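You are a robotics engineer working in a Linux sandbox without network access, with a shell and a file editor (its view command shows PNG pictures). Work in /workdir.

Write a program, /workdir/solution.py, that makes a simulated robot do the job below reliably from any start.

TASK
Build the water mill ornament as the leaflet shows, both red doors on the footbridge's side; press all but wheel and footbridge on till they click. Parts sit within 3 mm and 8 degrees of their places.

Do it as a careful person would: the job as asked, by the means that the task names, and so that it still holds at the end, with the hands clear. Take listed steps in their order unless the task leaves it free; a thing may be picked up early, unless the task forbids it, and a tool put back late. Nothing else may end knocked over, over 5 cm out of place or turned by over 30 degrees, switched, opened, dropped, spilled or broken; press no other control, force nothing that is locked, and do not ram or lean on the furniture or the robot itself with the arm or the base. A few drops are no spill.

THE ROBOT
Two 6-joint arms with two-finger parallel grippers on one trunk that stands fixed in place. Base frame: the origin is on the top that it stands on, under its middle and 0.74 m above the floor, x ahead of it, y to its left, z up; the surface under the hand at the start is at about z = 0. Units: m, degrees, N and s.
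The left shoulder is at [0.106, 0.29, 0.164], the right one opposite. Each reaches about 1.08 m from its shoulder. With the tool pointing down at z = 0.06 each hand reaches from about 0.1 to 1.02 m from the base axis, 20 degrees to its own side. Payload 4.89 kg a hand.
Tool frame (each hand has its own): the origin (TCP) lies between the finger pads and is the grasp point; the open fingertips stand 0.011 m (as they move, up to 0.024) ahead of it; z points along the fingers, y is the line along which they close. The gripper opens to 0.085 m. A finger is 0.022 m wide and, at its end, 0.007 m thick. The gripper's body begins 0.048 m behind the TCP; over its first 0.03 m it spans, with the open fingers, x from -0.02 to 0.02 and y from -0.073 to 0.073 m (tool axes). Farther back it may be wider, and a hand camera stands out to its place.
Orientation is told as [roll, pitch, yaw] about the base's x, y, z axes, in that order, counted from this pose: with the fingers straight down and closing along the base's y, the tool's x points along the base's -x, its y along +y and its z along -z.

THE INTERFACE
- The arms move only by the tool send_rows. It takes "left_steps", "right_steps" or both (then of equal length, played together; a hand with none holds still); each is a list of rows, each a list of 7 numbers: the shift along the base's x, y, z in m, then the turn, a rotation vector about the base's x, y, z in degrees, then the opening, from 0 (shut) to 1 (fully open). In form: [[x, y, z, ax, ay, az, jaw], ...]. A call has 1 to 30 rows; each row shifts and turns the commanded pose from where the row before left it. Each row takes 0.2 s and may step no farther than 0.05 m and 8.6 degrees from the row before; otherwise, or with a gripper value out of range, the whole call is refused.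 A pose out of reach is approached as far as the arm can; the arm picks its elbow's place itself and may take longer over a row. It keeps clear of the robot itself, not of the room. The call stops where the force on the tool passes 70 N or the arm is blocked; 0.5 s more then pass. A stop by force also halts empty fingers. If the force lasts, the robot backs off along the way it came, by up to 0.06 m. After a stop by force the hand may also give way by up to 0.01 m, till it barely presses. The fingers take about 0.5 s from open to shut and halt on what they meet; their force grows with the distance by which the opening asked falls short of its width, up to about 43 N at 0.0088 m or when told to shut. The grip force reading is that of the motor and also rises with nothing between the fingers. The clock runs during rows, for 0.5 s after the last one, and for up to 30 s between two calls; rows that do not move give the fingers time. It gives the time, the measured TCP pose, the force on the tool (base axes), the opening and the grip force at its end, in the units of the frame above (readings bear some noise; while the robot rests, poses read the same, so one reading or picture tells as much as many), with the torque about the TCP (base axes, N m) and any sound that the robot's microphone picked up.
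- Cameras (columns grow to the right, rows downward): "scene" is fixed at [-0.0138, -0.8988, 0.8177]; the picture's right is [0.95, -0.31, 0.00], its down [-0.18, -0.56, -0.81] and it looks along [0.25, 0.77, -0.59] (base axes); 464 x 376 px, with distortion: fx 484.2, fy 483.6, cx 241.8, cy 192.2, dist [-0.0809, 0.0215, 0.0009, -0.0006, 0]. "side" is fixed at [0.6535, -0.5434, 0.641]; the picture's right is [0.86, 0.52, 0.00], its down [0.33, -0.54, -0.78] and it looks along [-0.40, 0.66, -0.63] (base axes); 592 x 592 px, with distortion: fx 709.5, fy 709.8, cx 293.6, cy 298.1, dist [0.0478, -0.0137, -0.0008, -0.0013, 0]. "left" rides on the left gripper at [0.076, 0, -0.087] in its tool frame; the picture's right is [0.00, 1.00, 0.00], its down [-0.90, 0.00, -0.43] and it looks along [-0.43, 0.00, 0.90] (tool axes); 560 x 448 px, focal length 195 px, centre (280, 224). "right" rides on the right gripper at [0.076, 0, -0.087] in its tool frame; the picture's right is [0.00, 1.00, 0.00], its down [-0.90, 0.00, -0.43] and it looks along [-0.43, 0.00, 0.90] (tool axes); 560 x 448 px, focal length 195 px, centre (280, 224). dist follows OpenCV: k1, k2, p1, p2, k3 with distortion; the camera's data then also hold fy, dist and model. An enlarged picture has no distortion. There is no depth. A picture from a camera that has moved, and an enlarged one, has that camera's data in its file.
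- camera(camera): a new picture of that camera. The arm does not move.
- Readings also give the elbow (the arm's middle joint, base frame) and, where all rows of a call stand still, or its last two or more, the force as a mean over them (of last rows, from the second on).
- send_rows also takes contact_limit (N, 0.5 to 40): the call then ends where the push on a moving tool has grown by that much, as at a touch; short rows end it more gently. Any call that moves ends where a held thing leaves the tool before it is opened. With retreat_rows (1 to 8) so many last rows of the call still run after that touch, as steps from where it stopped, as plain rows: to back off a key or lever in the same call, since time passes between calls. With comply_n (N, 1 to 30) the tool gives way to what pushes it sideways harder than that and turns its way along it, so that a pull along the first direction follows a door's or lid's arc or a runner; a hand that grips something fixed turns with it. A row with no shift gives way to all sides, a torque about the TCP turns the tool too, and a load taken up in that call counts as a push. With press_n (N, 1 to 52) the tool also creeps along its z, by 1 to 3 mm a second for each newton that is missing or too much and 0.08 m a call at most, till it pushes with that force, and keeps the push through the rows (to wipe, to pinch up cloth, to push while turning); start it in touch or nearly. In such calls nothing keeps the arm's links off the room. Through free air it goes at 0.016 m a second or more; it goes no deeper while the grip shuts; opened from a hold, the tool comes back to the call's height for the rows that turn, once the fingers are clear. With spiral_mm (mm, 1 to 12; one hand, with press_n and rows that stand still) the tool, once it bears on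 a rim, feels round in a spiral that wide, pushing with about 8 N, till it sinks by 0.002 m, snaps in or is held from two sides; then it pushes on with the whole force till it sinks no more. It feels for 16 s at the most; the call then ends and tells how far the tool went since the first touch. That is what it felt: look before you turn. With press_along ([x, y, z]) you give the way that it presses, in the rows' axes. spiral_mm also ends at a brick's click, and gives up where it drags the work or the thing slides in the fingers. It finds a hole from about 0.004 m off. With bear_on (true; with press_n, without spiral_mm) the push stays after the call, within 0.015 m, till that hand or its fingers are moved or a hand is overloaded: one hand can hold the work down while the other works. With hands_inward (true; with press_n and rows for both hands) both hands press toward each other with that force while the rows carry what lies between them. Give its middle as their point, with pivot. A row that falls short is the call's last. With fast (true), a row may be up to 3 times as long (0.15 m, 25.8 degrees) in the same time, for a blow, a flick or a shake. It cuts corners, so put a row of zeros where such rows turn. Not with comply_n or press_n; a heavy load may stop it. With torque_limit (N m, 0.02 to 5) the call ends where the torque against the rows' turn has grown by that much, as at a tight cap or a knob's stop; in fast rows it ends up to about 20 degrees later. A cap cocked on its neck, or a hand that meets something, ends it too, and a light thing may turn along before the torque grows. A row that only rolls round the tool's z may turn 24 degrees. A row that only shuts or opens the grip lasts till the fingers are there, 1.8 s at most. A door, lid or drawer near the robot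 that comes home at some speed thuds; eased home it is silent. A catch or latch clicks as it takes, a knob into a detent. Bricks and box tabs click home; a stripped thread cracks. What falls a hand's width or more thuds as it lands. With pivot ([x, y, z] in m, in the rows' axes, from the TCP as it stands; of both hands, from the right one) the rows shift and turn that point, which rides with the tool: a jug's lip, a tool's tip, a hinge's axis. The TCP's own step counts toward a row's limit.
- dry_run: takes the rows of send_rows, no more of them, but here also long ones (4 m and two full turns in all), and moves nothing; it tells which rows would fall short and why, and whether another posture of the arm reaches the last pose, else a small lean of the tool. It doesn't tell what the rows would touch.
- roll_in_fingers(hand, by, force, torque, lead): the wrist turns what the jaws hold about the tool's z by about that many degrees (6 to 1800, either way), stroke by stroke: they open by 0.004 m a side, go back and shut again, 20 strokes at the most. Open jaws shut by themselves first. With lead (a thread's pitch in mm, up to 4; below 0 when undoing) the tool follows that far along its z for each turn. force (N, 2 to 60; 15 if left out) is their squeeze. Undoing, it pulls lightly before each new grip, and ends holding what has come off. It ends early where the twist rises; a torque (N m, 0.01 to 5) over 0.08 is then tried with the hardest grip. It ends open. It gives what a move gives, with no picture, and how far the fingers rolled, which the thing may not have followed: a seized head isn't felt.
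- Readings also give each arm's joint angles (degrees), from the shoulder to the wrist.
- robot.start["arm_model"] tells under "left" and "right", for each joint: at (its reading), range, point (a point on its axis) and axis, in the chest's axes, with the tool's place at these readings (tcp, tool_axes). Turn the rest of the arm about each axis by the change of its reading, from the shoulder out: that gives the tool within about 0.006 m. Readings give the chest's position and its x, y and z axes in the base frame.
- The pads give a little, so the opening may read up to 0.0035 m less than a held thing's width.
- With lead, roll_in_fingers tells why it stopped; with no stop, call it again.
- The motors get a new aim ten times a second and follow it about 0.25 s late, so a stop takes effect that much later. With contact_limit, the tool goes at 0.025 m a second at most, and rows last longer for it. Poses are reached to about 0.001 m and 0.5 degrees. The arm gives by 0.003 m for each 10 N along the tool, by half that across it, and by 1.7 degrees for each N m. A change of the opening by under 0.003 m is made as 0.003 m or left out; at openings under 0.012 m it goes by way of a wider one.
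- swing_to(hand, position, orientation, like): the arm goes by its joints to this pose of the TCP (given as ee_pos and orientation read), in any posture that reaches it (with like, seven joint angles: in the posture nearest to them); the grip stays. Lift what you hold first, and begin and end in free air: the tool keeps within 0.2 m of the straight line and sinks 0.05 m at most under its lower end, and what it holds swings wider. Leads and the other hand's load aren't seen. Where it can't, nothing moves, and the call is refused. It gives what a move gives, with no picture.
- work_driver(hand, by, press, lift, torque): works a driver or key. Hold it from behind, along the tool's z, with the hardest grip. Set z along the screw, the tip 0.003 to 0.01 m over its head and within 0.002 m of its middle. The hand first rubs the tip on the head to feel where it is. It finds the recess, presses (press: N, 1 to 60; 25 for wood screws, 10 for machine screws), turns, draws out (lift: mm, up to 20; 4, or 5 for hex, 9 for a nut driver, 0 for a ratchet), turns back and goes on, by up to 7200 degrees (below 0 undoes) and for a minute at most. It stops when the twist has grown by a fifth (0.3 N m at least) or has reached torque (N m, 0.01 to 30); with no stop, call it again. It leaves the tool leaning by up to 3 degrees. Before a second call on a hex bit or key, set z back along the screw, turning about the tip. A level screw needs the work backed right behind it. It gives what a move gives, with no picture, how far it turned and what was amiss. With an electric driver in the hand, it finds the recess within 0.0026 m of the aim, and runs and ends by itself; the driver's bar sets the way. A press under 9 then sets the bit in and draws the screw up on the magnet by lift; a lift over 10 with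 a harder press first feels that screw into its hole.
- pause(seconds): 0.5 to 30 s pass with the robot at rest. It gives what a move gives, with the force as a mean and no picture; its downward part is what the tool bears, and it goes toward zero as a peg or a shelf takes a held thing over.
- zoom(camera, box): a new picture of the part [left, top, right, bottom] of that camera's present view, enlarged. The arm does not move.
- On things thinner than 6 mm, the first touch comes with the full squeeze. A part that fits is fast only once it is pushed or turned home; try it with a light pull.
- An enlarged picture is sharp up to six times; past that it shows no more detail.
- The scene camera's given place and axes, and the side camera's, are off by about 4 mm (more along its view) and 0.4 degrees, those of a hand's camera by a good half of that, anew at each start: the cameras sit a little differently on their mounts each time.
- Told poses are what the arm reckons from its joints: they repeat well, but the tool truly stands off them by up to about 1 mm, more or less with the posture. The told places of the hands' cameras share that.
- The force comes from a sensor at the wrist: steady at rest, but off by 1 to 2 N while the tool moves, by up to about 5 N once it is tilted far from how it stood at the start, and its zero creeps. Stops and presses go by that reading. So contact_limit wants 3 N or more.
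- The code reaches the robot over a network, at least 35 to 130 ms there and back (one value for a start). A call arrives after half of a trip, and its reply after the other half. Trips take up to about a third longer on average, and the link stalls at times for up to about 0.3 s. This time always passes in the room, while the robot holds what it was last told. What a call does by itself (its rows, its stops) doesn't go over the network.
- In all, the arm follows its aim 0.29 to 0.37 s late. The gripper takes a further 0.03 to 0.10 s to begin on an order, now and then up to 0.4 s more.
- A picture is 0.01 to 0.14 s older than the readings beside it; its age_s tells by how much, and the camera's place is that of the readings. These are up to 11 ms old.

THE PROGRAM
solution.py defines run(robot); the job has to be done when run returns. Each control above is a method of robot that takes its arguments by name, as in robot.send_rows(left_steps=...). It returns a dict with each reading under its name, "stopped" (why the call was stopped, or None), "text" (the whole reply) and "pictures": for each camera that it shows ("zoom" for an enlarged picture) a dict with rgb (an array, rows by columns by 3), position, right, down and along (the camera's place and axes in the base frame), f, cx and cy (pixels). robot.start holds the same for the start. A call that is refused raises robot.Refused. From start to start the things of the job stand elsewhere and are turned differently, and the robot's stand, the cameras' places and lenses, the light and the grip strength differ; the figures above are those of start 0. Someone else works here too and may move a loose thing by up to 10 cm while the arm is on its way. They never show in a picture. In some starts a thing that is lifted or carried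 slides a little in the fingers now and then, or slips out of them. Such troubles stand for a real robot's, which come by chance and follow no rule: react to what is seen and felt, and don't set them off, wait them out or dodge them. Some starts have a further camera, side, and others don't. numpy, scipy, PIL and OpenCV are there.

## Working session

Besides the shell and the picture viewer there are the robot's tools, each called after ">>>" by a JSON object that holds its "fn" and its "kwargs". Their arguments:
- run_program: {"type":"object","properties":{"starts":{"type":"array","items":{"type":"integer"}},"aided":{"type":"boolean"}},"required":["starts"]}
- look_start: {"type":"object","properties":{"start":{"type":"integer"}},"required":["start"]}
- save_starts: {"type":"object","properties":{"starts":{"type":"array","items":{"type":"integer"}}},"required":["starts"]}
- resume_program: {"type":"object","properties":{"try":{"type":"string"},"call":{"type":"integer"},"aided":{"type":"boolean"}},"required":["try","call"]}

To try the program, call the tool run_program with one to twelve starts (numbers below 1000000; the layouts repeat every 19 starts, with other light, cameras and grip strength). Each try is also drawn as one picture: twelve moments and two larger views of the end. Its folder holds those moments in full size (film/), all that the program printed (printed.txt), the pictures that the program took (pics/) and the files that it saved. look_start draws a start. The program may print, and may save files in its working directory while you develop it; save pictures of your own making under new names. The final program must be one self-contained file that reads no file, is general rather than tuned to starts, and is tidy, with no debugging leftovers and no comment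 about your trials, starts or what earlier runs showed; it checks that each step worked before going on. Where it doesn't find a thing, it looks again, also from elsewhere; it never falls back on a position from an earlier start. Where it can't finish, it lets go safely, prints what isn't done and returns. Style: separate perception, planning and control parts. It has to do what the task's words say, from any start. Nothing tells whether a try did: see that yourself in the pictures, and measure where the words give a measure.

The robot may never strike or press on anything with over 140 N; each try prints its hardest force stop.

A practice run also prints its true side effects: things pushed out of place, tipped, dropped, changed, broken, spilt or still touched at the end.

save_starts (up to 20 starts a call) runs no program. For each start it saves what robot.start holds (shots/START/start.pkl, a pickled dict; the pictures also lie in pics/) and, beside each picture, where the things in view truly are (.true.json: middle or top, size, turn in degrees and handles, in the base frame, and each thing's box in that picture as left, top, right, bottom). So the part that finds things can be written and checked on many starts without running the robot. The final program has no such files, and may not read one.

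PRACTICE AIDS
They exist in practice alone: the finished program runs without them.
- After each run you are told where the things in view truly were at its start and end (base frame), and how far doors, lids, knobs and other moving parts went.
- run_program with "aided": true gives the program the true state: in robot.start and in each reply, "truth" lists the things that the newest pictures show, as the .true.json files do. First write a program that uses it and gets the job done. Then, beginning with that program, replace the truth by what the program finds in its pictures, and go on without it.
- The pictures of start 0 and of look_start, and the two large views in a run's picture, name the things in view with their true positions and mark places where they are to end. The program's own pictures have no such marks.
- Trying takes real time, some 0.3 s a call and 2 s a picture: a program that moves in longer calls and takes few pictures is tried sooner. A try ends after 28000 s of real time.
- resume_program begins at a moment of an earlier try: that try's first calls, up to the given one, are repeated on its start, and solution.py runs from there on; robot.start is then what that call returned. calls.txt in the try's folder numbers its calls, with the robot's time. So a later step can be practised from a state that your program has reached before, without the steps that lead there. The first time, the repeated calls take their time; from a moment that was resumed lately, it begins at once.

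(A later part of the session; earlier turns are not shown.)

```bash
cd /workdir && ls src dev && wc -l src/* && cat src/00_head* src/10_geometry* src/20_model*
```

```text
dev:
a.out
anyhow.py
b.out
ba.npz
ba.py
ba2.py
bz.py
c1.py
c2.py
cams_cam.npz
cams_tcp.npz
dc.py
dims.py
drops.py
dv.py
e.py
e1.py
e2.py
e3.py
e4.py
e5.py
e6.py
f1.py
f2.py
f3.py
g.py
g1.py
g10.py
g11.py
g12.py
g2.py
g3.py
g4.py
g5.py
g6.py
g7.py
g8.py
g9.py
h1.py
h2.py
h3.py
h4.py
h5.py
hues.pkl
hues.py
hues2.py
k1.py
kin.py
lib0.py
lib1.py
log.py
m1.py
m2.py
m3.py
m4.py
m5.py
m6.py
maps.py
mk.sh
off.py
outline.pkl
p1.out
p1.py
p2.py
p3.py
pp.py
q1.py
q10.py
q11.py
q12.pkl
q12.py
q13.py
q2.py
q3.py
q4.py
q5.py
q6.py
q7.py
q8.py
q9.py
sc.py
sc2.py
scenes.pkl
scenes2.pkl
sh.py
show.py
sub.py
t1.py
t2.py
t3.py
tile.py
tr.py
tri.py
truth.py
x.py
x1.py
x2.py
x3.py

src:
00_head.py
10_geometry.py
20_model.py
25_gripper.py
30_fit.py
35_anyhow.py
40_scene.py
50_kin.py
55_plan.py
70_control.py
75_eyes.py
80_hands.py
85_job.py
    20 src/00_head.py
   212 src/10_geometry.py
   210 src/20_model.py
    34 src/25_gripper.py
   274 src/30_fit.py
    71 src/35_anyhow.py
   380 src/40_scene.py
    74 src/50_kin.py
   425 src/55_plan.py
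   160 src/70_control.py
   127 src/75_eyes.py
   177 src/80_hands.py
   105 src/85_job.py
  2269 total
"""Builds the water mill ornament: model, perception, planning, control, and the job itself."""

import collections
import copy
import dataclasses
import functools
import itertools

import cv2
import numpy as np
from scipy import ndimage
from scipy.linalg import block_diag
from scipy.spatial import ConvexHull
from scipy.spatial.distance import cdist
from scipy.spatial.transform import Rotation


class Setback(Exception):
    """A step did not go as planned."""

# ---------------------------------------------------------------------------
# Geometry
# ---------------------------------------------------------------------------

MM = 0.001
EX, EY, EZ = np.eye(3)
SWATCHES = 1200

Edges = collections.namedtuple("Edges", "points tangents normal_a normal_b soft weights")
Swatches = collections.namedtuple("Swatches", "points normals paints area")


def first(items):
    return items[0]


def unit(v):
    return np.asarray(v, float) / max(np.linalg.norm(v), 1e-12)


def turn(axis, degrees):
    return Rotation.from_rotvec(unit(axis) * np.radians(degrees)).as_matrix()


def angle_between(a, b):
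    return float(np.degrees(np.arccos(np.clip(unit(a) @ unit(b), -1.0, 1.0))))


def heading(v):
    return float(np.degrees(np.arctan2(v[1], v[0])))


def swing(a, b):
    """The smallest rotation that takes direction a to direction b."""
    axis = np.cross(a, b)
    return turn(axis if axis.any() else np.cross(a, np.roll(a, 1)), angle_between(a, b))


class Pose:
    """A rigid placement: x -> R x + p."""

    def __init__(self, p=(0.0, 0.0, 0.0), R=None):
        self.p = np.array(p, float)
        self.R = np.eye(3) if R is None else np.array(R, float)

    def __matmul__(self, other):
        return Pose(self.R @ other.p + self.p, self.R @ other.R)

    def __call__(self, points):
        return np.asarray(points, float) @ self.R.T + self.p

    def inverse(self):
        return Pose(-self.R.T @ self.p, self.R.T)

    def shifted(self, by):
        return Pose(self.p + by, self.R)

    def backed(self, distance):
        """The same pose, drawn back along its own z."""
        return self.shifted(-distance * self.R[:, 2])

    def turned(self, R, about):
        return Pose(R @ (self.p - about) + about, R @ self.R)

    def gap(self, other):
        """Distance and angle (degrees) to another pose."""
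        angle = Rotation.from_matrix(self.R.T @ other.R).magnitude()
        return float(np.linalg.norm(self.p - other.p)), float(np.degrees(angle))


class Solid:
    """A convex body. `paint` names its colour; edges that bend by less than `smooth` degrees show only in outline."""

    def __init__(self, corners_mm, paint=None, smooth=0, drawn=True):
        self.corners = np.array(corners_mm, float) * MM
        self.paint, self.drawn = paint, drawn
        hull = ConvexHull(self.corners)
        self.triangles, self.normals = self.corners[hull.simplices], hull.equations[:, :3]
        face = (np.abs(hull.equations[:, None] - hull.equations[None]).max(2) < 1e-6).argmax(1)
        self.planes = hull.equations[np.unique(face)]
        self.edges = []
        for a, neighbours in enumerate(hull.neighbors):
            for b in neighbours:
                if a < b and face[a] != face[b]:
                    ends = self.corners[np.intersect1d(hull.simplices[a], hull.simplices[b])]
                    soft = angle_between(self.normals[a], self.normals[b]) < smooth
                    self.edges.append((*ends, self.normals[a], self.normals[b], soft))


def box(x, y, z, paint=None, **options):
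    return Solid(list(itertools.product(x, y, z)), paint, **options)


def ring(radius, z, centre=(0.0, 0.0), sides=24):
    a = np.arange(sides) * 2 * np.pi / sides
    radius = radius * 2 / (1 + np.cos(np.pi / sides))
    return np.c_[centre[0] + radius * np.cos(a), centre[1] + radius * np.sin(a), np.full(sides, z)]


def lathe(profile, paint=None, centre=(0.0, 0.0), sides=24, axes=(0, 1, 2), drawn=True):
    """A turned body from (radius, height) pairs; `axes` lays it along another axis."""
    corners = np.vstack([ring(r, z, centre, sides) for r, z in profile])
    return Solid(corners[:, list(axes)], paint, smooth=23, drawn=drawn)


def outline(corners_mm, normal=None):
    """A closed line on a surface; without a normal it runs round the z axis."""
    corners = np.array(corners_mm, float) * MM
    lines = []
    for a, b in zip(corners, np.roll(corners, -1, 0)):
        facing = unit((a + b) * [1, 1, 0] if normal is None else normal)
        lines.append((a, b, facing, facing, False))
    return lines


def points_along(a, b, spacing):
    count = max(1, round(np.linalg.norm(b - a) / spacing))
    return a + (b - a) * (np.arange(count)[:, None] + 0.5) / count


def chain(places, spacing=0.03):
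    return np.vstack([points_along(a, b, spacing) for a, b in zip(places, places[1:])] + [places])


class Shape:
    """Solids and painted lines, with sample points on their edges and faces."""

    def __init__(self, solids, lines=(), spacing=2.0):
        self.solids, self.lines, self.spacing = list(solids), list(lines), spacing * MM
        self.corners = np.vstack([s.corners for s in self.solids])
        self.low, self.high = self.corners.min(0), self.corners.max(0)
        self.middle, self.radius = (self.low + self.high) / 2, np.linalg.norm(self.high - self.low) / 2
        self.planes = np.vstack([s.planes for s in self.solids])
        self.paints = sorted({s.paint for s in self.solids if s.paint})
        self.firsts = np.cumsum([0] + [len(s.planes) for s in self.solids[:-1]])

    def edges(self):
        """Samples along everything that can show as an edge in a picture."""
        rows = []
        for a, b, na, nb, soft in [e for s in self.solids if s.drawn for e in s.edges] + self.lines:
            points = points_along(a, b, self.spacing)
            weight = min(1.0, 2 * np.linalg.norm(b - a) / len(points) / self.spacing)
            rows += [(point, unit(b - a), na, nb, soft, weight) for point in points]
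        return Edges(*map(np.array, zip(*rows)))

    def swatches(self):
        """Samples spread evenly over the faces, each standing for the same area."""
        triangles = np.vstack([s.triangles for s in self.solids])
        normals = np.vstack([s.normals for s in self.solids])
        paints = np.array([s.paint for s in self.solids for _ in s.normals])
        sides = triangles[:, 1:] - triangles[:, :1]
        areas = np.cumsum(np.linalg.norm(np.cross(sides[:, 0], sides[:, 1]), axis=1) / 2)
        steps = np.arange(SWATCHES) + 0.5
        index = np.searchsorted(areas, steps / SWATCHES * areas[-1])
        shares = steps[:, None] * [0.7548777, 0.5698403] % 1
        shares = np.where(shares.sum(1, keepdims=True) > 1, 1 - shares, shares)
        points = triangles[index, 0] + (shares[..., None] * sides[index]).sum(1)
        return Swatches(points, normals[index], paints[index], areas[-1] / SWATCHES)

    def skin(self):
        """Samples that stand for the body when its distance to another is measured."""
        samples = [points_along(a, b, 1.5 * self.spacing) for s in self.solids for a, b, *_ in s.edges]
        samples = np.vstack(samples + [self.corners])
        return samples[np.unique(np.rint(samples / (0.6 * self.spacing)), axis=0, return_index=True)[1]]

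    def distances(self, points):
        """How far each point (in the shape's frame) is from it, at least; negative inside."""
        return np.maximum.reduceat(points @ self.planes[:, :3].T + self.planes[:, 3], self.firsts, axis=1).min(1)

    def distance(self, points, limit):
        """The least distance of any of the points, if it is under the limit."""
        near = ((points > self.low - limit) & (points < self.high + limit)).all(1)
        return float(self.distances(points[near]).min(initial=limit))

    def hides(self, points, eye):
        """Which points are hidden from the eye by this shape (all in its own frame)."""
        hidden, sight = np.zeros(len(points), bool), eye - points
        centre = eye - self.middle
        near = centre @ centre - (sight @ centre) ** 2 / (sight ** 2).sum(1) < self.radius ** 2
        height = points[near] @ self.planes[:, :3].T + self.planes[:, 3] + 0.1 * MM
        rate = sight[near] @ self.planes[:, :3].T
        crossing = -height / np.where(np.abs(rate) < 1e-12, 1e-12, rate)
        enters = np.maximum.reduceat(np.where(rate < 0, crossing, 0.0), self.firsts, axis=1)
        leaves = np.minimum.reduceat(np.where(rate >= 0, crossing, 1.0), self.firsts, axis=1)
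        hidden[near] = (np.maximum(enters, 0.0) < np.minimum(leaves, 1.0)).any(1)
        return hidden

    def edges_seen_from(self, eye):
        """Indices of the edge samples that an eye (in the shape's frame) can see."""
        sight = eye - self.edges.points
        sight /= np.linalg.norm(sight, axis=1)[:, None]
        a, b = (sight * self.edges.normal_a).sum(1), (sight * self.edges.normal_b).sum(1)
        shown = np.flatnonzero(np.where(self.edges.soft, a * b < 0, np.maximum(a, b) > 0.12))
        return shown[~self.hides(self.edges.points[shown], eye)]


def separation(shape, pose, bodies, limit):
    """How far a shape stays from (shape, pose) bodies, up to the limit."""
    least = limit
    for other, other_pose in bodies:
        into = other_pose.inverse() @ pose
        if np.linalg.norm(into(shape.middle) - other.middle) < shape.radius + other.radius + limit:
            least = min(least, other.distance(into(shape.skin), limit), shape.distance(into.inverse()(other.skin), limit))
    return least


def clearance(shape, pose, bodies, limit):
    """The same, with the table top among the bodies."""
    return min(pose(shape.corners)[:, 2].min(), separation(shape, pose, bodies, limit))
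# ---------------------------------------------------------------------------
# Model of the kit (millimetres; every part stands on z = 0 as it is built in)
# ---------------------------------------------------------------------------

ROCK_TOP = 18.0
ROCK_OUTLINE = [(-131.0, 17.9), (-124.4, 39.0), (-97.8, 55.2), (-58.8, 62.0), (-19.4, 64.7), (16.0, 66.0),
                (55.5, 63.7), (92.5, 54.2), (116.8, 37.4), (127.3, 17.8), (128.5, -1.8), (124.9, -21.1),
                (116.1, -41.3), (94.3, -59.2), (55.8, -68.5), (17.5, -69.1), (-22.4, -68.3), (-58.7, -66.8),
                (-99.6, -60.2), (-123.8, -42.6), (-128.5, -21.5)]
STREAM_BANKS = [((24.6, 57.8), (48.5, 52.4)), ((17.0, 23.4), (41.8, 22.1)), ((21.8, -14.1), (46.6, -14.9)),
                ((19.2, -40.0), (44.2, -38.9)), ((24.5, -63.1), (48.5, -57.6))]
RIPPLE = [(35.4, 52.6), (30.5, 22.7), (35.4, -14.4), (32.9, -57.9)]
MILL, BEARINGS, NOZZLE, CHIMNEY = (-32.0, 18.0), (30.0, 18.0), (72.0, 22.0), (-16.0, 0.0)
GREEN_PEG, RED_PEG, BRIDGE_PEGS = (-102.0, 2.0), (102.0, -16.0), ((9.0, -42.0), (57.0, -42.0))
LEAVES = [[(-2, 21), (-14.5, 40), (-16, 50), (-14.5, 56.5), (-7, 49), (1, 21)],
          [(-2, 21), (-10.3, 56), (-7, 70), (-3, 63), (1, 21)],
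          [(-2, 21), (-4.2, 64), (1, 78), (4.8, 67), (2, 21)],
          [(0, 21), (4, 61), (9.5, 66), (11, 60), (9.5, 47), (2, 21)],
          [(1, 21), (4.5, 42), (10.5, 49), (16.7, 52), (17, 44), (13, 33)]]


def spigot(centre, bottom, top, paint):
    steps = ((21.45, bottom), (21.45, top - 1.5), (19.95, top))
    return Solid([(centre[0] + a * h, centre[1] + b * h, z) for a in (-1, 1) for b in (-1, 1) for h, z in steps], paint)


def hollow():
    """The opening underneath that takes a spigot."""
    return outline([(-21.8, -21.8, 0), (21.8, -21.8, 0), (21.8, 21.8, 0), (-21.8, 21.8, 0)], -EZ)


def peg(centre, radius, bottom, top):
    return lathe([(radius, bottom), (radius, top - 1), (radius - 1, top)], None, centre, sides=16)


def fork(centre, inner, bottom, notch, top, paint):
    """Two notched posts that take the wheel's axle."""
    solids = []
    for side in (-1, 1):
        ys = (centre[1] + side * inner, centre[1] + side * (inner + 5))
        solids.append(box((centre[0] - 9, centre[0] + 9), ys, (bottom, notch), paint))
        prong = ((3.6, notch), (9, notch), (9, top), (5.8, top), (3.6, top - 4))
        solids += [Solid([(centre[0] + s * x, y, z) for y in ys for x, z in prong], paint) for s in (-1, 1)]
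    return solids


def socket_lines(radius, groove):
    """The groove round a push-on foot and the hole under it, which counts threefold as it tells the ends apart."""
    return outline(ring(radius, groove - 0.5)) + outline(ring(radius, groove)) + 3 * outline(ring(3.3, 0), -EZ)


def base_shape():
    flat = lambda points, z=ROCK_TOP: np.c_[points, np.full(len(points), z)]
    left, right = np.array(STREAM_BANKS).transpose(1, 0, 2)
    solids = [Solid(np.vstack([flat(np.multiply(ROCK_OUTLINE, 1.012), 0), flat(ROCK_OUTLINE)]), "rock", smooth=180)]
    for a, b in zip(STREAM_BANKS, STREAM_BANKS[1:]):
        solids.append(Solid(np.vstack([flat(a + b, ROCK_TOP - 1), flat(a + b, ROCK_TOP + 0.12)]), "water", drawn=False))
    solids += [spigot(MILL, ROCK_TOP, 24, "grey"), peg(NOZZLE, 3, ROCK_TOP, 26)]
    solids += [peg(p, 3, ROCK_TOP, 27) for p in (GREEN_PEG, RED_PEG)] + [peg(p, 2.5, ROCK_TOP, 27) for p in BRIDGE_PEGS]
    solids += fork(BEARINGS, 12.5, ROCK_TOP, 48.8, 58, "rock") + [box((69, 75), (55, 75), (6, 12), drawn=False)]
    ripple = np.vstack([flat(RIPPLE) + 1.2 * EX, flat(RIPPLE)[::-1] - 1.2 * EX])
    lines = [flat(np.vstack([left, right[::-1]])), ripple]
    return Shape(solids, [piece for line in lines for piece in outline(line, EZ)])


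def storey_shape(height, paint):
    door = box((-7, 7), (-25.12, -24), (0, 24), "door", drawn=False)
    walls = box((-25, 25), (-25, 25), (0, height), paint)
    return Shape([walls, spigot((0, 0), height, height + 5, paint), door], hollow())


def roof_shape():
    gables = [(x, y, z) for x in (-26, 26) for y, z in ((-31, 8), (31, 8), (0, 34))]
    return Shape([box((-26, 26), (-27, 27), (0, 8), "red"), Solid(gables, "red"),
                  box((-24, -8), (-8, 8), (26, 35), "grey"), peg(CHIMNEY, 3, 35, 42)], hollow())


def wheel_shape():
    """Its origin is the middle of the axle, which lies along y."""
    across = (0, 2, 1)
    solids = [lathe([(28, 7 * s), (28, 9 * s)], "brown", sides=32, axes=across) for s in (-1, 1)]
    solids += [lathe([(26.5, -7), (26.5, 7)], "brown", axes=across, drawn=False),
               lathe([(5.5, -11.7), (5.5, 11.7)], "brown", sides=16, axes=across, drawn=False),
               lathe([(2.4, -21), (3, -20.4), (3, 20.4), (2.4, 21)], "brown", sides=16, axes=across)]
    return Shape(solids, [line for s in (-1, 1) for line in outline(ring(20, 9 * s, sides=32)[:, across], s * EY)])


def bridge_shape():
    solids = [box((-31.9, 31.9), (-12.9, 12.9), (0, 4.5), "ochre")]
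    for ys in ((-12.9, -10.6), (10.6, 12.9)):
        solids.append(box((-31.9, 31.9), ys, (15.1, 18.4), "ochre"))
        solids += [box((x - 1.8, x + 1.8), ys, (4.5, 15.1), "ochre") for x in range(-30, 31, 15)]
    return Shape(solids, [line for x in (-24, 24) for line in outline(ring(3.5, 4.5, (x, 0), 16), EZ)])


def air_stone_shape():
    return Shape([lathe([(6.5, 0), (7, 0.5), (7, 21), (6, 22)], "blue")], socket_lines(7, 9), spacing=1.2)


def pot_shape():
    solids = [lathe([(6.2, 0), (6.8, 0.6), (6.8, 18)], "orange"), lathe([(6.8, 18), (7.5, 19), (7.5, 21.9)], "orange"),
              lathe([(4.9, 21.8), (4.9, 22.02)])]
    return Shape(solids, socket_lines(6.8, 9), spacing=1.2)


def plant_shape(paint):
    leaves = [Solid([(x, y, z) for x, z in leaf for y in (-1.2, 1.2)], paint, drawn=False) for leaf in LEAVES]
    foot = lathe([(9, 0), (9.5, 0.5), (9.5, 17), (3, 21)], paint)
    return Shape([foot] + leaves, socket_lines(9.5, 11), spacing=1.2)


def turns(axis, count):
    return tuple(turn(axis, 360 * k / count) for k in range(count))


# A box in a part whose two faces across `axis` take the pads; `cost` tells against it.
Pinch = collections.namedtuple("Pinch", "axis x y z cost", defaults=[0.0])
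# Where the fingertips bear when they press a part home, how far apart, and their headings.
Push = collections.namedtuple("Push", "point opening headings")


@dataclasses.dataclass(eq=False)
class Part:
    name: str
    shape: Shape
    seat: tuple = (0, 0, 0)
    lead: float = 0.0             # how far it slides onto its peg
    pinches: tuple = ()
    push: Push = None             # None for the parts that do not click
    axle: np.ndarray = None       # the axis about which the gripped piece is round
    same: tuple = turns(EZ, 1)    # turns that make no difference once it is built in
    alike: tuple = turns(EZ, 1)   # turns that do, but look much the same
    leafy: bool = False
    twist: float = 0.0            # its turn on the seat

    @property
    def spins(self):
        """Turns about the axle, where they change nothing."""
        return turns(EZ, 1) if self.axle is None or self.leafy else turns(self.axle, 12)

    def rests(self):
        """The attitudes in which it can lie on a flat top, the upright one first."""
        corners, downs = self.shape.corners - self.shape.swatches.points.mean(0), []
        for *down, offset in sorted(ConvexHull(corners).equations, key=lambda face: (face[2] > -0.999, -face[3])):
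            nudged = np.array([swing(EZ, down) @ spin @ turn(EX, 12) @ EZ for spin in turns(EZ, 12)])
            steady = (corners @ nudged.T).max(0).min() > -offset - 0.1 * MM
            twins = [a @ b @ c @ down for a in self.same for b in self.alike for c in self.spins]
            if steady and not any(angle_between(twin, known) < 25 for twin in twins for known in downs):
                downs.append(down)
        return [swing(down, -EZ) for down in downs]

    def attitudes(self):
        """The rests, and those that only look like them."""
        found = []
        for rest, same, alike in itertools.product(self.rests, self.same, self.alike):
            if all(angle_between(spin @ (rest @ same @ alike)[2], known[2]) > 25 for known in found for spin in self.spins):
                found.append(rest @ same @ alike)
        return found


def storey(name, height, paint, level, lead):
    pinches = tuple(Pinch(axis, (-25, 25), (-25, 25), (0, height)) for axis in (0, 1))
    return Part(name, storey_shape(height, paint), (*MILL, level), lead, pinches,
                Push((0, 0, height + 5), 0, range(0, 360, 90)), alike=turns(EZ, 4))


def stub(name, shape, seat, lead, radius):
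    pinches = (Pinch(0, (-radius, radius), (0, 0), (1, 22)), Pinch(2, (-5, 5), (-5, 5), (0, 22), 2.0))
    return Part(name, shape, seat, lead, pinches, Push((0, 0, 22), 0, range(0, 360, 30)),
                axle=EZ, same=turns(EZ, 12), alike=turns(EX, 2))


def plant(name, paint, place):
    pinches = (Pinch(0, (-9.5, 9.5), (0, 0), (1, 17)), Pinch(1, (0, 0), (-9.5, 9.5), (1, 17)))
    return Part(name, plant_shape(paint), (*place, ROCK_TOP), 9, pinches, Push((0, 0, 19.2), 12, (0, 180)),
                axle=EZ, same=turns(EZ, 2), leafy=True, twist=8.5)


BASE = Part("base", base_shape(), pinches=tuple(Pinch(0, (21, 39), y, (24, 58)) for y in ((0.5, 5.5), (30.5, 35.5))))
WHEEL_REST = Part("wheel rest", Shape([box((-30, 30), (-28, 28), (0, 5), "wood")] + fork((0, 0), 13, 5, 35, 44, None)))
WHEEL_ON_REST = Pose((0, 0, 38 * MM))
WHEEL = Part("wheel", wheel_shape(), (*BEARINGS, 51.8), 9,
             (Pinch(1, (-14, 14), (-9, 9), (11, 27)), Pinch(0, (-28, 28), (-9, 9), (0, 0), 3.0)),
             axle=EY, same=turns(EZ, 2))

# In the leaflet's order. Seated, the storeys have the base's own axes, so both doors face the footbridge.
STEPS = [
    stub("air stone", air_stone_shape(), (*NOZZLE, ROCK_TOP), 8, 7.0),
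    WHEEL,
    storey("stone storey", 40, "grey", ROCK_TOP, 6),
    storey("timbered storey", 34, "cream", 58, 5),
    Part("roof", roof_shape(), (*MILL, 92), 5,
         (Pinch(0, (-26, 26), (-14, 14), (0, 22)), Pinch(1, (-26, 26), (-31, 31), (8, 8), 3.0)),
         Push((4, 0, 34), 0, (90, 270)), alike=turns(EZ, 2)),
    stub("chimney pot", pot_shape(), (*np.add(MILL, CHIMNEY), 127), 7, 7.3),
    Part("footbridge", bridge_shape(), (*np.mean(BRIDGE_PEGS, 0), ROCK_TOP), 9,
         (Pinch(1, (-32, 32), (-13, 13), (0, 18.6)), Pinch(0, (-32, 32), (-13, 13), (0, 18.4), 1.5)), same=turns(EZ, 2)),
    plant("green plant", "green", GREEN_PEG),
    plant("red plant", "crimson", RED_PEG),
]

BOARD = Shape([box((-300, 300), (-145, 145), (0, 9), "board")], spacing=4.0)
BOARD_TOP = BOARD.high[2]
LEAFLET = Shape([Solid([(x, y, z) for x in (-212, 212) for y, z in ((0, 0), (0, 4), (120, 267), (195, 0))])], spacing=6.0)
# The corner of the room, from the board's middle: the wall behind the leaflet, its window sill and the wall on the left.
WALLS = Shape([box((375, 500), (-900, 800), (0, 1000)), box((315, 400), (-900, 250), (400, 445)),
               box((-900, 500), (640, 800), (0, 1000))], spacing=30.0)
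TRUNK = Shape([box((-200, 62), (-60, 60), (0, 700))], spacing=8.0)
```

```bash
cd /workdir && cat src/70_control* src/80_hands*
```

```text
# ---------------------------------------------------------------------------
# Control: the arms
# ---------------------------------------------------------------------------

FULL_OPENING = 85.3
STILL = np.zeros(6)

# The part in the hand; `held` is its pose in the tool's frame.
Load = collections.namedtuple("Load", "part grip held")


class Rig:
    """The robot, its latest readings, and how many clicks it has heard."""

    def __init__(self, robot):
        self.robot, self.readings, self.clicks = robot, dict(robot.start), 0

    def call(self, control, **arguments):
        try:
            reply = getattr(self.robot, control)(**arguments)
        except self.robot.Refused as refusal:
            raise Setback(f"{control} was refused: {refusal}") from refusal
        self.readings.update(reply)
        self.clicks += any(line.startswith("heard") and "snap" in line for line in reply["text"].splitlines())
        return reply


class Arm:
    """One arm with its gripper and its camera."""

    def __init__(self, rig, hand):
        self.rig, self.hand, self.jaw = rig, hand, 1.0
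        self.lens = rig.robot.start["pictures"][hand]
        self.mount = Pose(self.pose.inverse()(self.lens["position"]), CAMERA_AXES)
        self.tint, self.calibrated = None, False

    @property
    def pose(self):
        turned = Rotation.from_euler("xyz", self.rig.readings[f"{self.hand}_orientation"], degrees=True)
        return Pose(self.rig.readings[f"{self.hand}_ee_pos"], turned.as_matrix() @ DOWN)

    @property
    def opening_mm(self):
        return round(self.rig.readings[f"{self.hand}_opening"] / MM)

    def play(self, steps, **options):
        """Plays steps (shift and turn). Returns why they were cut short, if they were."""
        rows = [[float(x) for x in (*step, self.jaw)] for step in steps]
        for start in range(0, len(rows), 30):
            stopped = self.rig.call("send_rows", **{f"{self.hand}_steps": rows[start:start + 30]}, **options)["stopped"]
            if stopped:
                return stopped
        return None

    def follow(self, goals, step, turn_step, **options):
        path = path_through(self.hand, [self.pose, *goals], step, turn_step)
        if path is None:
            raise Setback("a pose is out of reach")
        steps = [np.r_[b.p - a.p, Rotation.from_matrix(b.R @ a.R.T).as_rotvec(degrees=True)] for a, b in zip(path, path[1:])]
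        return self.play(steps + [STILL], **options)

    def move(self, *goals, step=0.04):
        """Goes through free air."""
        stopped = self.follow(goals, step, 7.5)
        distance, angle = self.pose.gap(goals[-1])
        if stopped or distance > 5 * MM or angle > 3:
            raise Setback(f"the {self.hand} hand did not get there: {stopped or 'it fell short'}")

    def feel_to(self, goal, step=0.004, limit=4.0):
        """Goes slowly until it is there or has been stopped twice in one place. Returns whether it was stopped."""
        for _ in range(8):
            before = self.pose
            stopped = self.follow([goal], step, 2.0, contact_limit=limit)
            if self.pose.gap(before)[0] < 0.8 * MM or (not stopped and self.pose.gap(goal)[0] < 1.5 * MM):
                break
            step = min(step, 0.002)
        return bool(stopped)

    def trim(self, goal):
        """Takes out what the arm stands off a pose sideways."""
        for _ in range(3):
            if np.linalg.norm((goal.p - self.pose.p)[:2]) > 0.3 * MM:
                self.move(goal)

    def set_opening(self, opening_mm):
        self.jaw = min(opening_mm / FULL_OPENING, 1.0)
        self.play([STILL] * 3)

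    def press(self, forces, enough, **options):
        """Bears straight down on what the hand touches, with one force after another until it is enough."""
        bear = functools.partial(self.play, [STILL] * 4, press_along=[0, 0, -1])
        if not enough():
            for force in forces:
                bear(press_n=force, **(options or {"comply_n": 3}))
                if enough():
                    break
            bear(press_n=2, comply_n=2)

    def whole_picture(self):
        return self.rig.call("camera", camera=self.hand)["pictures"][self.hand]

    def picture_of(self, points, margin, tiles=1):
        """A picture enlarged to just take in the points, put together from tiles by tiles pieces."""
        size, local = np.array(self.lens["rgb"].shape[1::-1], float), (self.pose @ self.mount).inverse()(points)
        scale = self.lens["f"] / np.maximum(local[:, 2:], 0.02)
        low = np.clip(((local[:, :2] - margin) * scale).min(0) + size / 2, 0, size)
        high = np.clip(((local[:, :2] + margin) * scale).max(0) + size / 2, 0, size)
        span = size * np.clip(((high - low) / size).max(), 1 / 6, 1)
        corner = np.clip((low + high - span) / 2, 0, size - span)
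        boxes = [[(np.tile(corner, 2) + np.tile(span / tiles, 2) * (i, j, i + 1, j + 1)).tolist() for i in range(tiles)]
                 for j in range(tiles)]
        pieces = [[self.rig.call("zoom", camera=self.hand, box=box)["pictures"]["zoom"] for box in row] for row in boxes]
        return {**pieces[0][0], "rgb": np.vstack([np.hstack([piece["rgb"] for piece in row]) for row in pieces])}


class Mover:
    """Takes the working hand from place to place, with its load, while the other waits."""

    def __init__(self, robot, planner):
        self.rig, self.planner, self.load = Rig(robot), planner, None
        self.arms = {hand: Arm(self.rig, hand) for hand in HANDS}

    @property
    def arm(self):
        return self.arms[self.planner.hand]

    def park(self, hand):
        """Takes a hand back from the window sill by feel, and then up."""
        arm = self.arms[hand]
        if arm.pose.p[2] < PARKED[hand].p[2] - 0.01:
            for _ in range(3):
                if not arm.feel_to(Pose((PARKED[hand].p[0], *arm.pose.p[1:]), arm.pose.R), limit=8):
                    break
                arm.feel_to(arm.pose.shifted((0.003, 0, 0.015)), limit=8)
        arm.move(Pose((*arm.pose.p[:2], max(arm.pose.p[2], LOOKOUT)), arm.pose.R), PARKED[hand])

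    def change_hands(self, hand):
        self.travel(PARKED[self.planner.hand])
        self.planner.hand = hand

    def travel(self, goal):
        """Goes up, across, and by feel down to the goal."""
        try:
            path = self.planner.crossing(self.arm.pose, goal, self.arm.opening_mm, self.load)
            self.arm.move(path[0], *path, step=0.02 if self.load else 0.04)
        except Setback:
            self.note_mishap(goal)
            raise
        if path[-1].p[2] > goal.p[2] + MM:
            self.reach(goal)

    def reach(self, goal):
        """Goes by feel to a pose that should be free."""
        self.arm.feel_to(goal, limit=8)
        if self.arm.pose.gap(goal)[0] > 3 * MM:
            self.note_mishap(goal)
            raise Setback("something is in the way")

    def note_mishap(self, tool):
        self.planner.mishaps.append((self.planner.hand, tool))
# ---------------------------------------------------------------------------
# Control: handling
# ---------------------------------------------------------------------------

ENTERED = 2.8 * MM
PRESS_TO_ENTER, PRESS_IN_HAND, PRESS_FROM_ABOVE = (5, 6, 6, 7), (10, 16, 22), (15, 25, 35, 45, 52)


class Hands:
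    """Takes parts up, sets them down, puts them on their pegs and presses them home."""

    def __init__(self, eyes):
        self.eyes, self.mover, self.planner, self.scene = eyes, eyes.mover, eyes.planner, eyes.scene

    @property
    def arm(self):
        return self.mover.arm

    def carry_out(self, move):
        if isinstance(move, Drag):
            return self.drag(move.part, move.tool, move.shift)
        self.grasp(move.part, move.grip)
        if move.part is BASE:
            self.slide_base(move.goal)
        elif move.goal.gap(self.scene.seat(move.part))[0] < MM:
            self.insert(self.scene.poses[BASE].inverse() @ move.goal)
        else:
            self.set_down(move.goal)

    def grasp(self, part, grip):
        self.arm.set_opening(grip.width + 2 * grip.gap)
        self.mover.travel((grip.start @ grip.tool).backed(STANDOFF))
        self.eyes.check_surroundings()
        pose = self.eyes.pinpoint(part, grip.start)
        tool = pose @ grip.tool
        self.arm.move(tool.backed(STANDOFF))
        if self.arm.feel_to(tool.backed(0.012)) or self.arm.feel_to(tool, step=0.002):
            self.arm.move(self.arm.pose.backed(0.7 * MM))
        if self.arm.pose.gap(tool)[0] < 3.5 * MM:
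            self.arm.set_opening(0)
            self.mover.load = Load(part, grip, as_gripped(grip, self.arm.pose.inverse() @ pose))
        self.scene.forget(part)
        if not self.holds():
            self.mover.note_mishap(tool)
            self.let_go(grip)
            raise Setback(f"the {part.name} was not caught")

    def holds(self):
        load = self.mover.load
        return load is not None and -5 <= self.arm.opening_mm - load.grip.width <= 2

    def let_go(self, grip):
        self.mover.load = None
        self.arm.set_opening(grip.width + 2 * grip.gap)
        self.withdraw()

    def withdraw(self):
        self.mover.reach(self.arm.pose.backed(STANDOFF))

    def hover(self, goal):
        """Brings the load over a pose and checks how it sits in the hand."""
        self.arm.move(self.arm.pose.shifted(0.02 * EZ), step=0.005)
        self.mover.travel((goal @ self.mover.load.held.inverse()).shifted(HOVER * EZ))
        if not self.holds():
            raise Setback(f"the {self.mover.load.part.name} slipped from the fingers")
        self.eyes.check_surroundings()
        self.eyes.check_load()

    def lower(self, goal, above):
        """Lowers the load by feel, from that far right above a pose. Returns the tool's pose for it."""
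        part, grip, held = self.mover.load
        tool = goal @ held.inverse()
        if not self.planner.has_room(part, grip, tool):
            raise Setback(f"the {part.name} sits badly in the fingers")
        self.arm.move(tool.shifted(HOVER * EZ))
        if not self.arm.feel_to(tool.shifted(above * EZ)):
            self.arm.trim(tool.shifted(above * EZ))
            self.arm.feel_to(tool.shifted(-3 * MM * EZ), step=0.001, limit=3.5)
        return tool

    def set_down(self, goal):
        part, grip, _ = self.mover.load
        self.hover(goal)
        tool = self.lower(goal, 4 * MM)
        if self.arm.pose.p[2] > tool.p[2] + 7 * MM:
            self.mover.note_mishap(tool)
            raise Setback(f"something lies where the {part.name} was to go")
        self.scene.place(part, goal)
        self.let_go(grip)

    def insert(self, seat):
        """Puts the load on its seat (given in the base's frame) and presses as hard as the grip allows."""
        part, grip, _ = self.mover.load
        clicks = self.mover.rig.clicks
        clicked = lambda: part.push and self.mover.rig.clicks > clicks
        for searching in (False, True, True):
            self.hover(self.scene.poses[BASE] @ seat)
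            base = self.eyes.pinpoint(BASE, self.scene.lying_flat(self.scene.poses[BASE]))
            self.scene.place(BASE, base)
            tool = self.lower(base @ seat, (part.lead + 2.5) * MM)
            height = lambda: self.arm.pose.p[2] - tool.p[2]
            entered = lambda: height() < ENTERED or clicked()
            if height() < (part.lead + 4) * MM:
                self.arm.press(PRESS_TO_ENTER, entered)
                if searching:
                    self.arm.press([8], entered, spiral_mm=2.5)
                if part.push:
                    self.arm.press(PRESS_IN_HAND, lambda: clicked() or height() < -2 * MM)
            if entered():
                break
        else:
            self.mover.note_mishap(tool)
            raise Setback(f"the {part.name} does not go onto its seat")
        if clicked():
            self.scene.clicked.add(part)
        self.scene.place(part, self.scene.poses[BASE] @ seat)
        self.let_go(grip)

    def touch(self, part, tool, opening_mm):
        """Feels down with the fingertips to about that pose on a part. Returns whether they have met it."""
        pose = self.scene.poses[part]
        self.arm.set_opening(opening_mm)
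        self.mover.travel(tool.backed(STANDOFF))
        tool = tool.shifted(self.eyes.pinpoint(part, pose).p - pose.p)
        self.arm.move(tool.backed(STANDOFF))
        self.mover.reach(tool.backed(6 * MM))
        return self.arm.feel_to(tool.shifted(-4 * MM * EZ), step=0.001)

    def drag(self, part, tool, shift):
        if self.touch(part, tool, 0):
            self.arm.move(self.arm.pose.shifted(-1.2 * MM * EZ))
        self.scene.forget(part)
        self.arm.feel_to(self.arm.pose.shifted(shift), step=0.003, limit=8)
        self.withdraw()
        self.eyes.survey()

    def press_home(self, part):
        """Presses a seated part with the fingertips until it clicks."""
        self.eyes.use(self.planner.pressing_pose(part)[0])
        tool, clicks = self.planner.pressing_pose(part)[1], self.mover.rig.clicks
        if self.touch(part, tool, part.push.opening):
            met = self.arm.pose
            self.arm.press(PRESS_FROM_ABOVE, lambda: self.mover.rig.clicks > clicks or self.arm.pose.gap(met)[0] > 7 * MM)
        if self.mover.rig.clicks > clicks:
            self.scene.clicked.add(part)
        self.withdraw()
        if part not in self.scene.clicked:
            self.mover.note_mishap(tool)
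            raise Setback(f"the {part.name} did not click")

    def slide_base(self, goal):
        """Takes the base, barely lifted, to the goal or as far as it goes freely."""
        _, grip, held = self.mover.load
        way = [pose @ held.inverse() for pose in level_way(self.arm.pose @ held, goal)]
        try:
            self.arm.move(way[0].shifted(4 * MM * EZ), step=0.001)
            for tool in way[1:]:
                if self.arm.feel_to(tool.shifted(4 * MM * EZ), limit=12):
                    break
        finally:
            self.arm.feel_to(self.arm.pose.shifted(-6 * MM * EZ), step=0.001, limit=12)
            self.let_go(grip)

    def empty(self):
        """Frees the hand after a setback."""
        if self.holds() and not self.scene.knows_all_but(self.mover.load.part):
            self.eyes.survey()
        if self.holds():
            self.eyes.check_load()
            self.set_down(self.planner.way_down(self.mover.load))
        self.mover.load = None

    def give_up(self):
        """Lowers whatever is still held until it rests, and lets go of it."""
        if self.holds():
            self.arm.feel_to(Pose((*self.arm.pose.p[:2], 0.0), self.arm.pose.R))
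            self.let_go(self.mover.load.grip)
```

```bash
cd /workdir && cat src/85_job* src/75_eyes*
```

```text
# ---------------------------------------------------------------------------
# The job
# ---------------------------------------------------------------------------

MOVES_PER_STEP, SETBACKS_PER_STEP = 8, 10


class Builder:
    """Works through the leaflet's steps in their order."""

    def __init__(self, robot):
        self.scene = Scene()
        self.planner = Planner(self.scene)
        self.mover = Mover(robot, self.planner)
        self.eyes = Eyes(self.mover)
        self.hands = Hands(self.eyes)

    @property
    def left_to_do(self):
        return [part for part in STEPS if part not in self.scene.built]

    def build(self):
        setbacks = collections.Counter()
        while max(setbacks.values(), default=0) < SETBACKS_PER_STEP:
            try:
                if self.take_step():
                    return
            except Setback as setback:
                print(f"Setback: {setback}.")
                setbacks[len(self.scene.built)] += 1
                self.scene.exact.clear()

    def take_step(self):
        """Looks round and does the next thing. Returns whether the ornament is finished."""
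        if self.scene.board is None:
            self.eyes.first_look()
        self.hands.empty()
        self.eyes.survey()
        if BASE not in self.scene.exact:
            self.eyes.inspect(BASE)
        if not self.left_to_do:
            return self.check_loose_parts()
        if self.planner.base_is_borne(self.scene.poses[BASE], 5 * MM):
            self.scene.place(BASE, self.scene.lying_flat(self.scene.poses[BASE]), exact=True)
            self.build_in(self.left_to_do[0])
        else:
            self.make_move(self.planner.base_move)
        return False

    def make_move(self, plan):
        """Plans until the part to be moved is known exactly and the right hand is at work, then moves it."""
        for _ in range(MOVES_PER_STEP):
            move = plan()
            if move.part not in self.scene.exact:
                self.eyes.inspect(move.part)
            elif move.hand != self.planner.hand:
                self.eyes.use(move.hand)
            else:
                return self.hands.carry_out(move)
        raise Setback("the plan does not settle")

    def build_in(self, part):
        for _ in range(MOVES_PER_STEP):
            if part not in self.scene.clicked:
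                if not self.is_seated(part):
                    self.make_move(lambda: self.planner.next_move(part))
                    continue
                if part.push:
                    self.hands.press_home(part)
            self.scene.built.append(part)
            print(f"The {part.name} is on.")
            return
        raise Setback(f"the {part.name} is still not in its place")

    def is_seated(self, part):
        """Looks at the part, and at the base too if the part seems just off its seat."""
        self.eyes.inspect(part)
        if not self.scene.is_seated(part) and self.scene.misfit(part)[0] < 0.01:
            self.eyes.inspect(BASE)
        return self.scene.is_seated(part)

    def check_loose_parts(self):
        """The parts that do not click could have been jogged since they were put on."""
        for part in [part for part in STEPS if not part.push]:
            self.scene.built.remove(part)
            self.build_in(part)
        return True

    def finish(self):
        try:
            self.hands.give_up()
            if self.scene.board is not None:
                self.mover.travel(PARKED[self.planner.hand])
        except Setback as setback:
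            print(f"Could not clear the hand: {setback}.")
        names = ", ".join(part.name for part in self.left_to_do)
        print(f"Not done: {names}." if names else "The water mill is built.")


def run(robot):
    builder = Builder(robot)
    try:
        builder.build()
    finally:
        builder.finish()
# ---------------------------------------------------------------------------
# Control: looking
# ---------------------------------------------------------------------------


class Eyes:
    """Brings the working hand's camera where it can see, and keeps the scene up to date."""

    def __init__(self, mover):
        self.mover, self.planner, self.scene = mover, mover.planner, mover.planner.scene
        self.lookouts = itertools.cycle([(0.34, 0.0), (0.3, 0.1), (0.3, -0.1), (0.42, 0.0)])
        self.failures = collections.Counter()

    def view_of(self, picture):
        arm, load = self.mover.arm, self.mover.load
        screens = [(gripper_shape(arm.opening_mm), arm.pose)] + ([(load.part.shape, arm.pose @ load.held)] if load else [])
        return View(picture, arm.pose, arm.mount, arm.tint, screens)

    def look_at(self, part, pose, margin=0.015):
        picture = self.mover.arm.picture_of(pose(part.shape.corners), margin)
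        return self.view_of(picture).among(self.scene.parts(part))

    def first_look(self):
        """Finds what stays put: the board, the leaflet and the clutter beside them."""
        for hand in HANDS[::-1]:
            self.mover.park(hand)
        self.mover.arm.move(Pose((*next(self.lookouts), LOOKOUT), DOWN))
        view = self.take_tint()
        board = find_board(view)
        leaflet = find_leaflet(view, board)
        if leaflet is None:
            raise Setback("the leaflet is not in sight")
        self.scene.board, self.scene.leaflet, self.scene.clutter = board, leaflet, find_clutter(view, board)

    def take_tint(self):
        view = self.view_of(self.mover.arm.whole_picture())
        view.tint = self.mover.arm.tint = find_tint(view)
        return view

    def overview(self, aside=0.0):
        centre = self.scene.board.p + aside * EY
        self.mover.travel(Pose(centre + (0.01, 0, LOOKOUT), DOWN))
        if self.mover.arm.tint is None:
            self.take_tint()
        area = centre + list(itertools.product((-0.26, 0.2), (-0.34, 0.34), [0]))
        return self.view_of(self.mover.arm.picture_of(area, 0.0, tiles=2))

    def survey(self):
        """Checks on every part, and looks for the missing ones from further places."""
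        load, views = self.mover.load, []
        sought = [part for part in [BASE, WHEEL_REST] + STEPS if not (load and part is load.part)]
        for aside in (0.0, 0.17, -0.17):
            views.append(self.overview(aside))
            revise(self.scene, views[-1], sought[:1])
            if BASE in self.scene.poses and not self.mover.arm.calibrated and not load:
                self.calibrate()
                views[-1].camera = views[-1].tool @ self.mover.arm.mount
            if not aside:
                refit_fixtures(self.scene, views[-1])
            revise(self.scene, views[-1], sought[1:])
            if self.scene.knows_all_but(load and load.part):
                return
        doubted = [part for part in sought if part not in self.scene.poses and self.scene.misses.pop(part, None)]
        for view in views:
            revise(self.scene, view, doubted)

    def calibrate(self):
        """Finds the camera's true place on the hand from views of the base all round."""
        arm, pose, views = self.mover.arm, self.scene.poses[BASE], []
        for tool in self.planner.round_views(arm.mount, pose.p):
            self.mover.travel(tool)
            views.append(self.view_of(arm.picture_of(pose(BASE.shape.corners), 0.01)))
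        if len(views) < 3:
            raise Setback("no room to look at the base from all round")
        arm.mount, pose, arm.calibrated = mount_from_base(self.scene, views, arm.mount)
        self.scene.place(BASE, pose, exact=True)

    def use(self, hand):
        """Makes that hand the working one."""
        if hand != self.planner.hand:
            self.mover.change_hands(hand)
            if not self.mover.arm.calibrated:
                self.survey()

    def inspect(self, part):
        """Finds exactly how a part lies, from two close views or as many as it takes."""
        known, views = self.scene.poses[part], []
        axis = known.R[:, 0] if abs(known.R[2, 0]) < 0.7 else known.R[:, 2]
        for bearing in np.add((40, 220, 130, 310), heading(axis) + 65 * self.failures[part]):
            tool = self.planner.viewpoint(self.mover.arm.mount, self.mover.arm.pose, part, bearing)
            if tool:
                self.mover.travel(tool)
                views.append(self.look_at(part, known, 0.015 if known.R[2, 2] > 0.99 or part.axle is EZ else 0.025))
            if tool and len(views) > 1:
                pose, sure = identify(part, views, self.scene)
                if pose is None:
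                    break
                if sure:
                    self.scene.misses[part].clear()
                    return self.scene.place(part, pose, exact=True)
        self.failures[part] += 1
        self.scene.misses[part].append(known(part.shape.middle))
        self.scene.forget(part)
        raise Setback(f"the {part.name} is not as it seemed")

    def pinpoint(self, part, pose):
        """The part's pose as the hand sees it from where it is now."""
        found = pinpoint(part, pose, self.look_at(part, pose))
        if found is None:
            self.scene.forget(part)
            raise Setback(f"the {part.name} is no longer where it was")
        return found

    def check_surroundings(self):
        """Makes sure that nothing in sight has left its place, perhaps for one in the hand's way."""
        view = self.view_of(self.mover.arm.whole_picture())
        for part, pose in self.scene.poses.items():
            if part not in self.scene.built and has_gone(part, pose, view):
                self.scene.forget(part)
                raise Setback(f"the {part.name} has been moved")

    def check_load(self):
        """Makes sure that the part is still in the hand, and notes how it sits there."""
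        arm, load = self.mover.arm, self.mover.load
        view = self.look_at(load.part, arm.pose @ load.held)
        view.screens = view.screens[:1]
        self.mover.load = load._replace(held=place_in_hand(*load, view))
```

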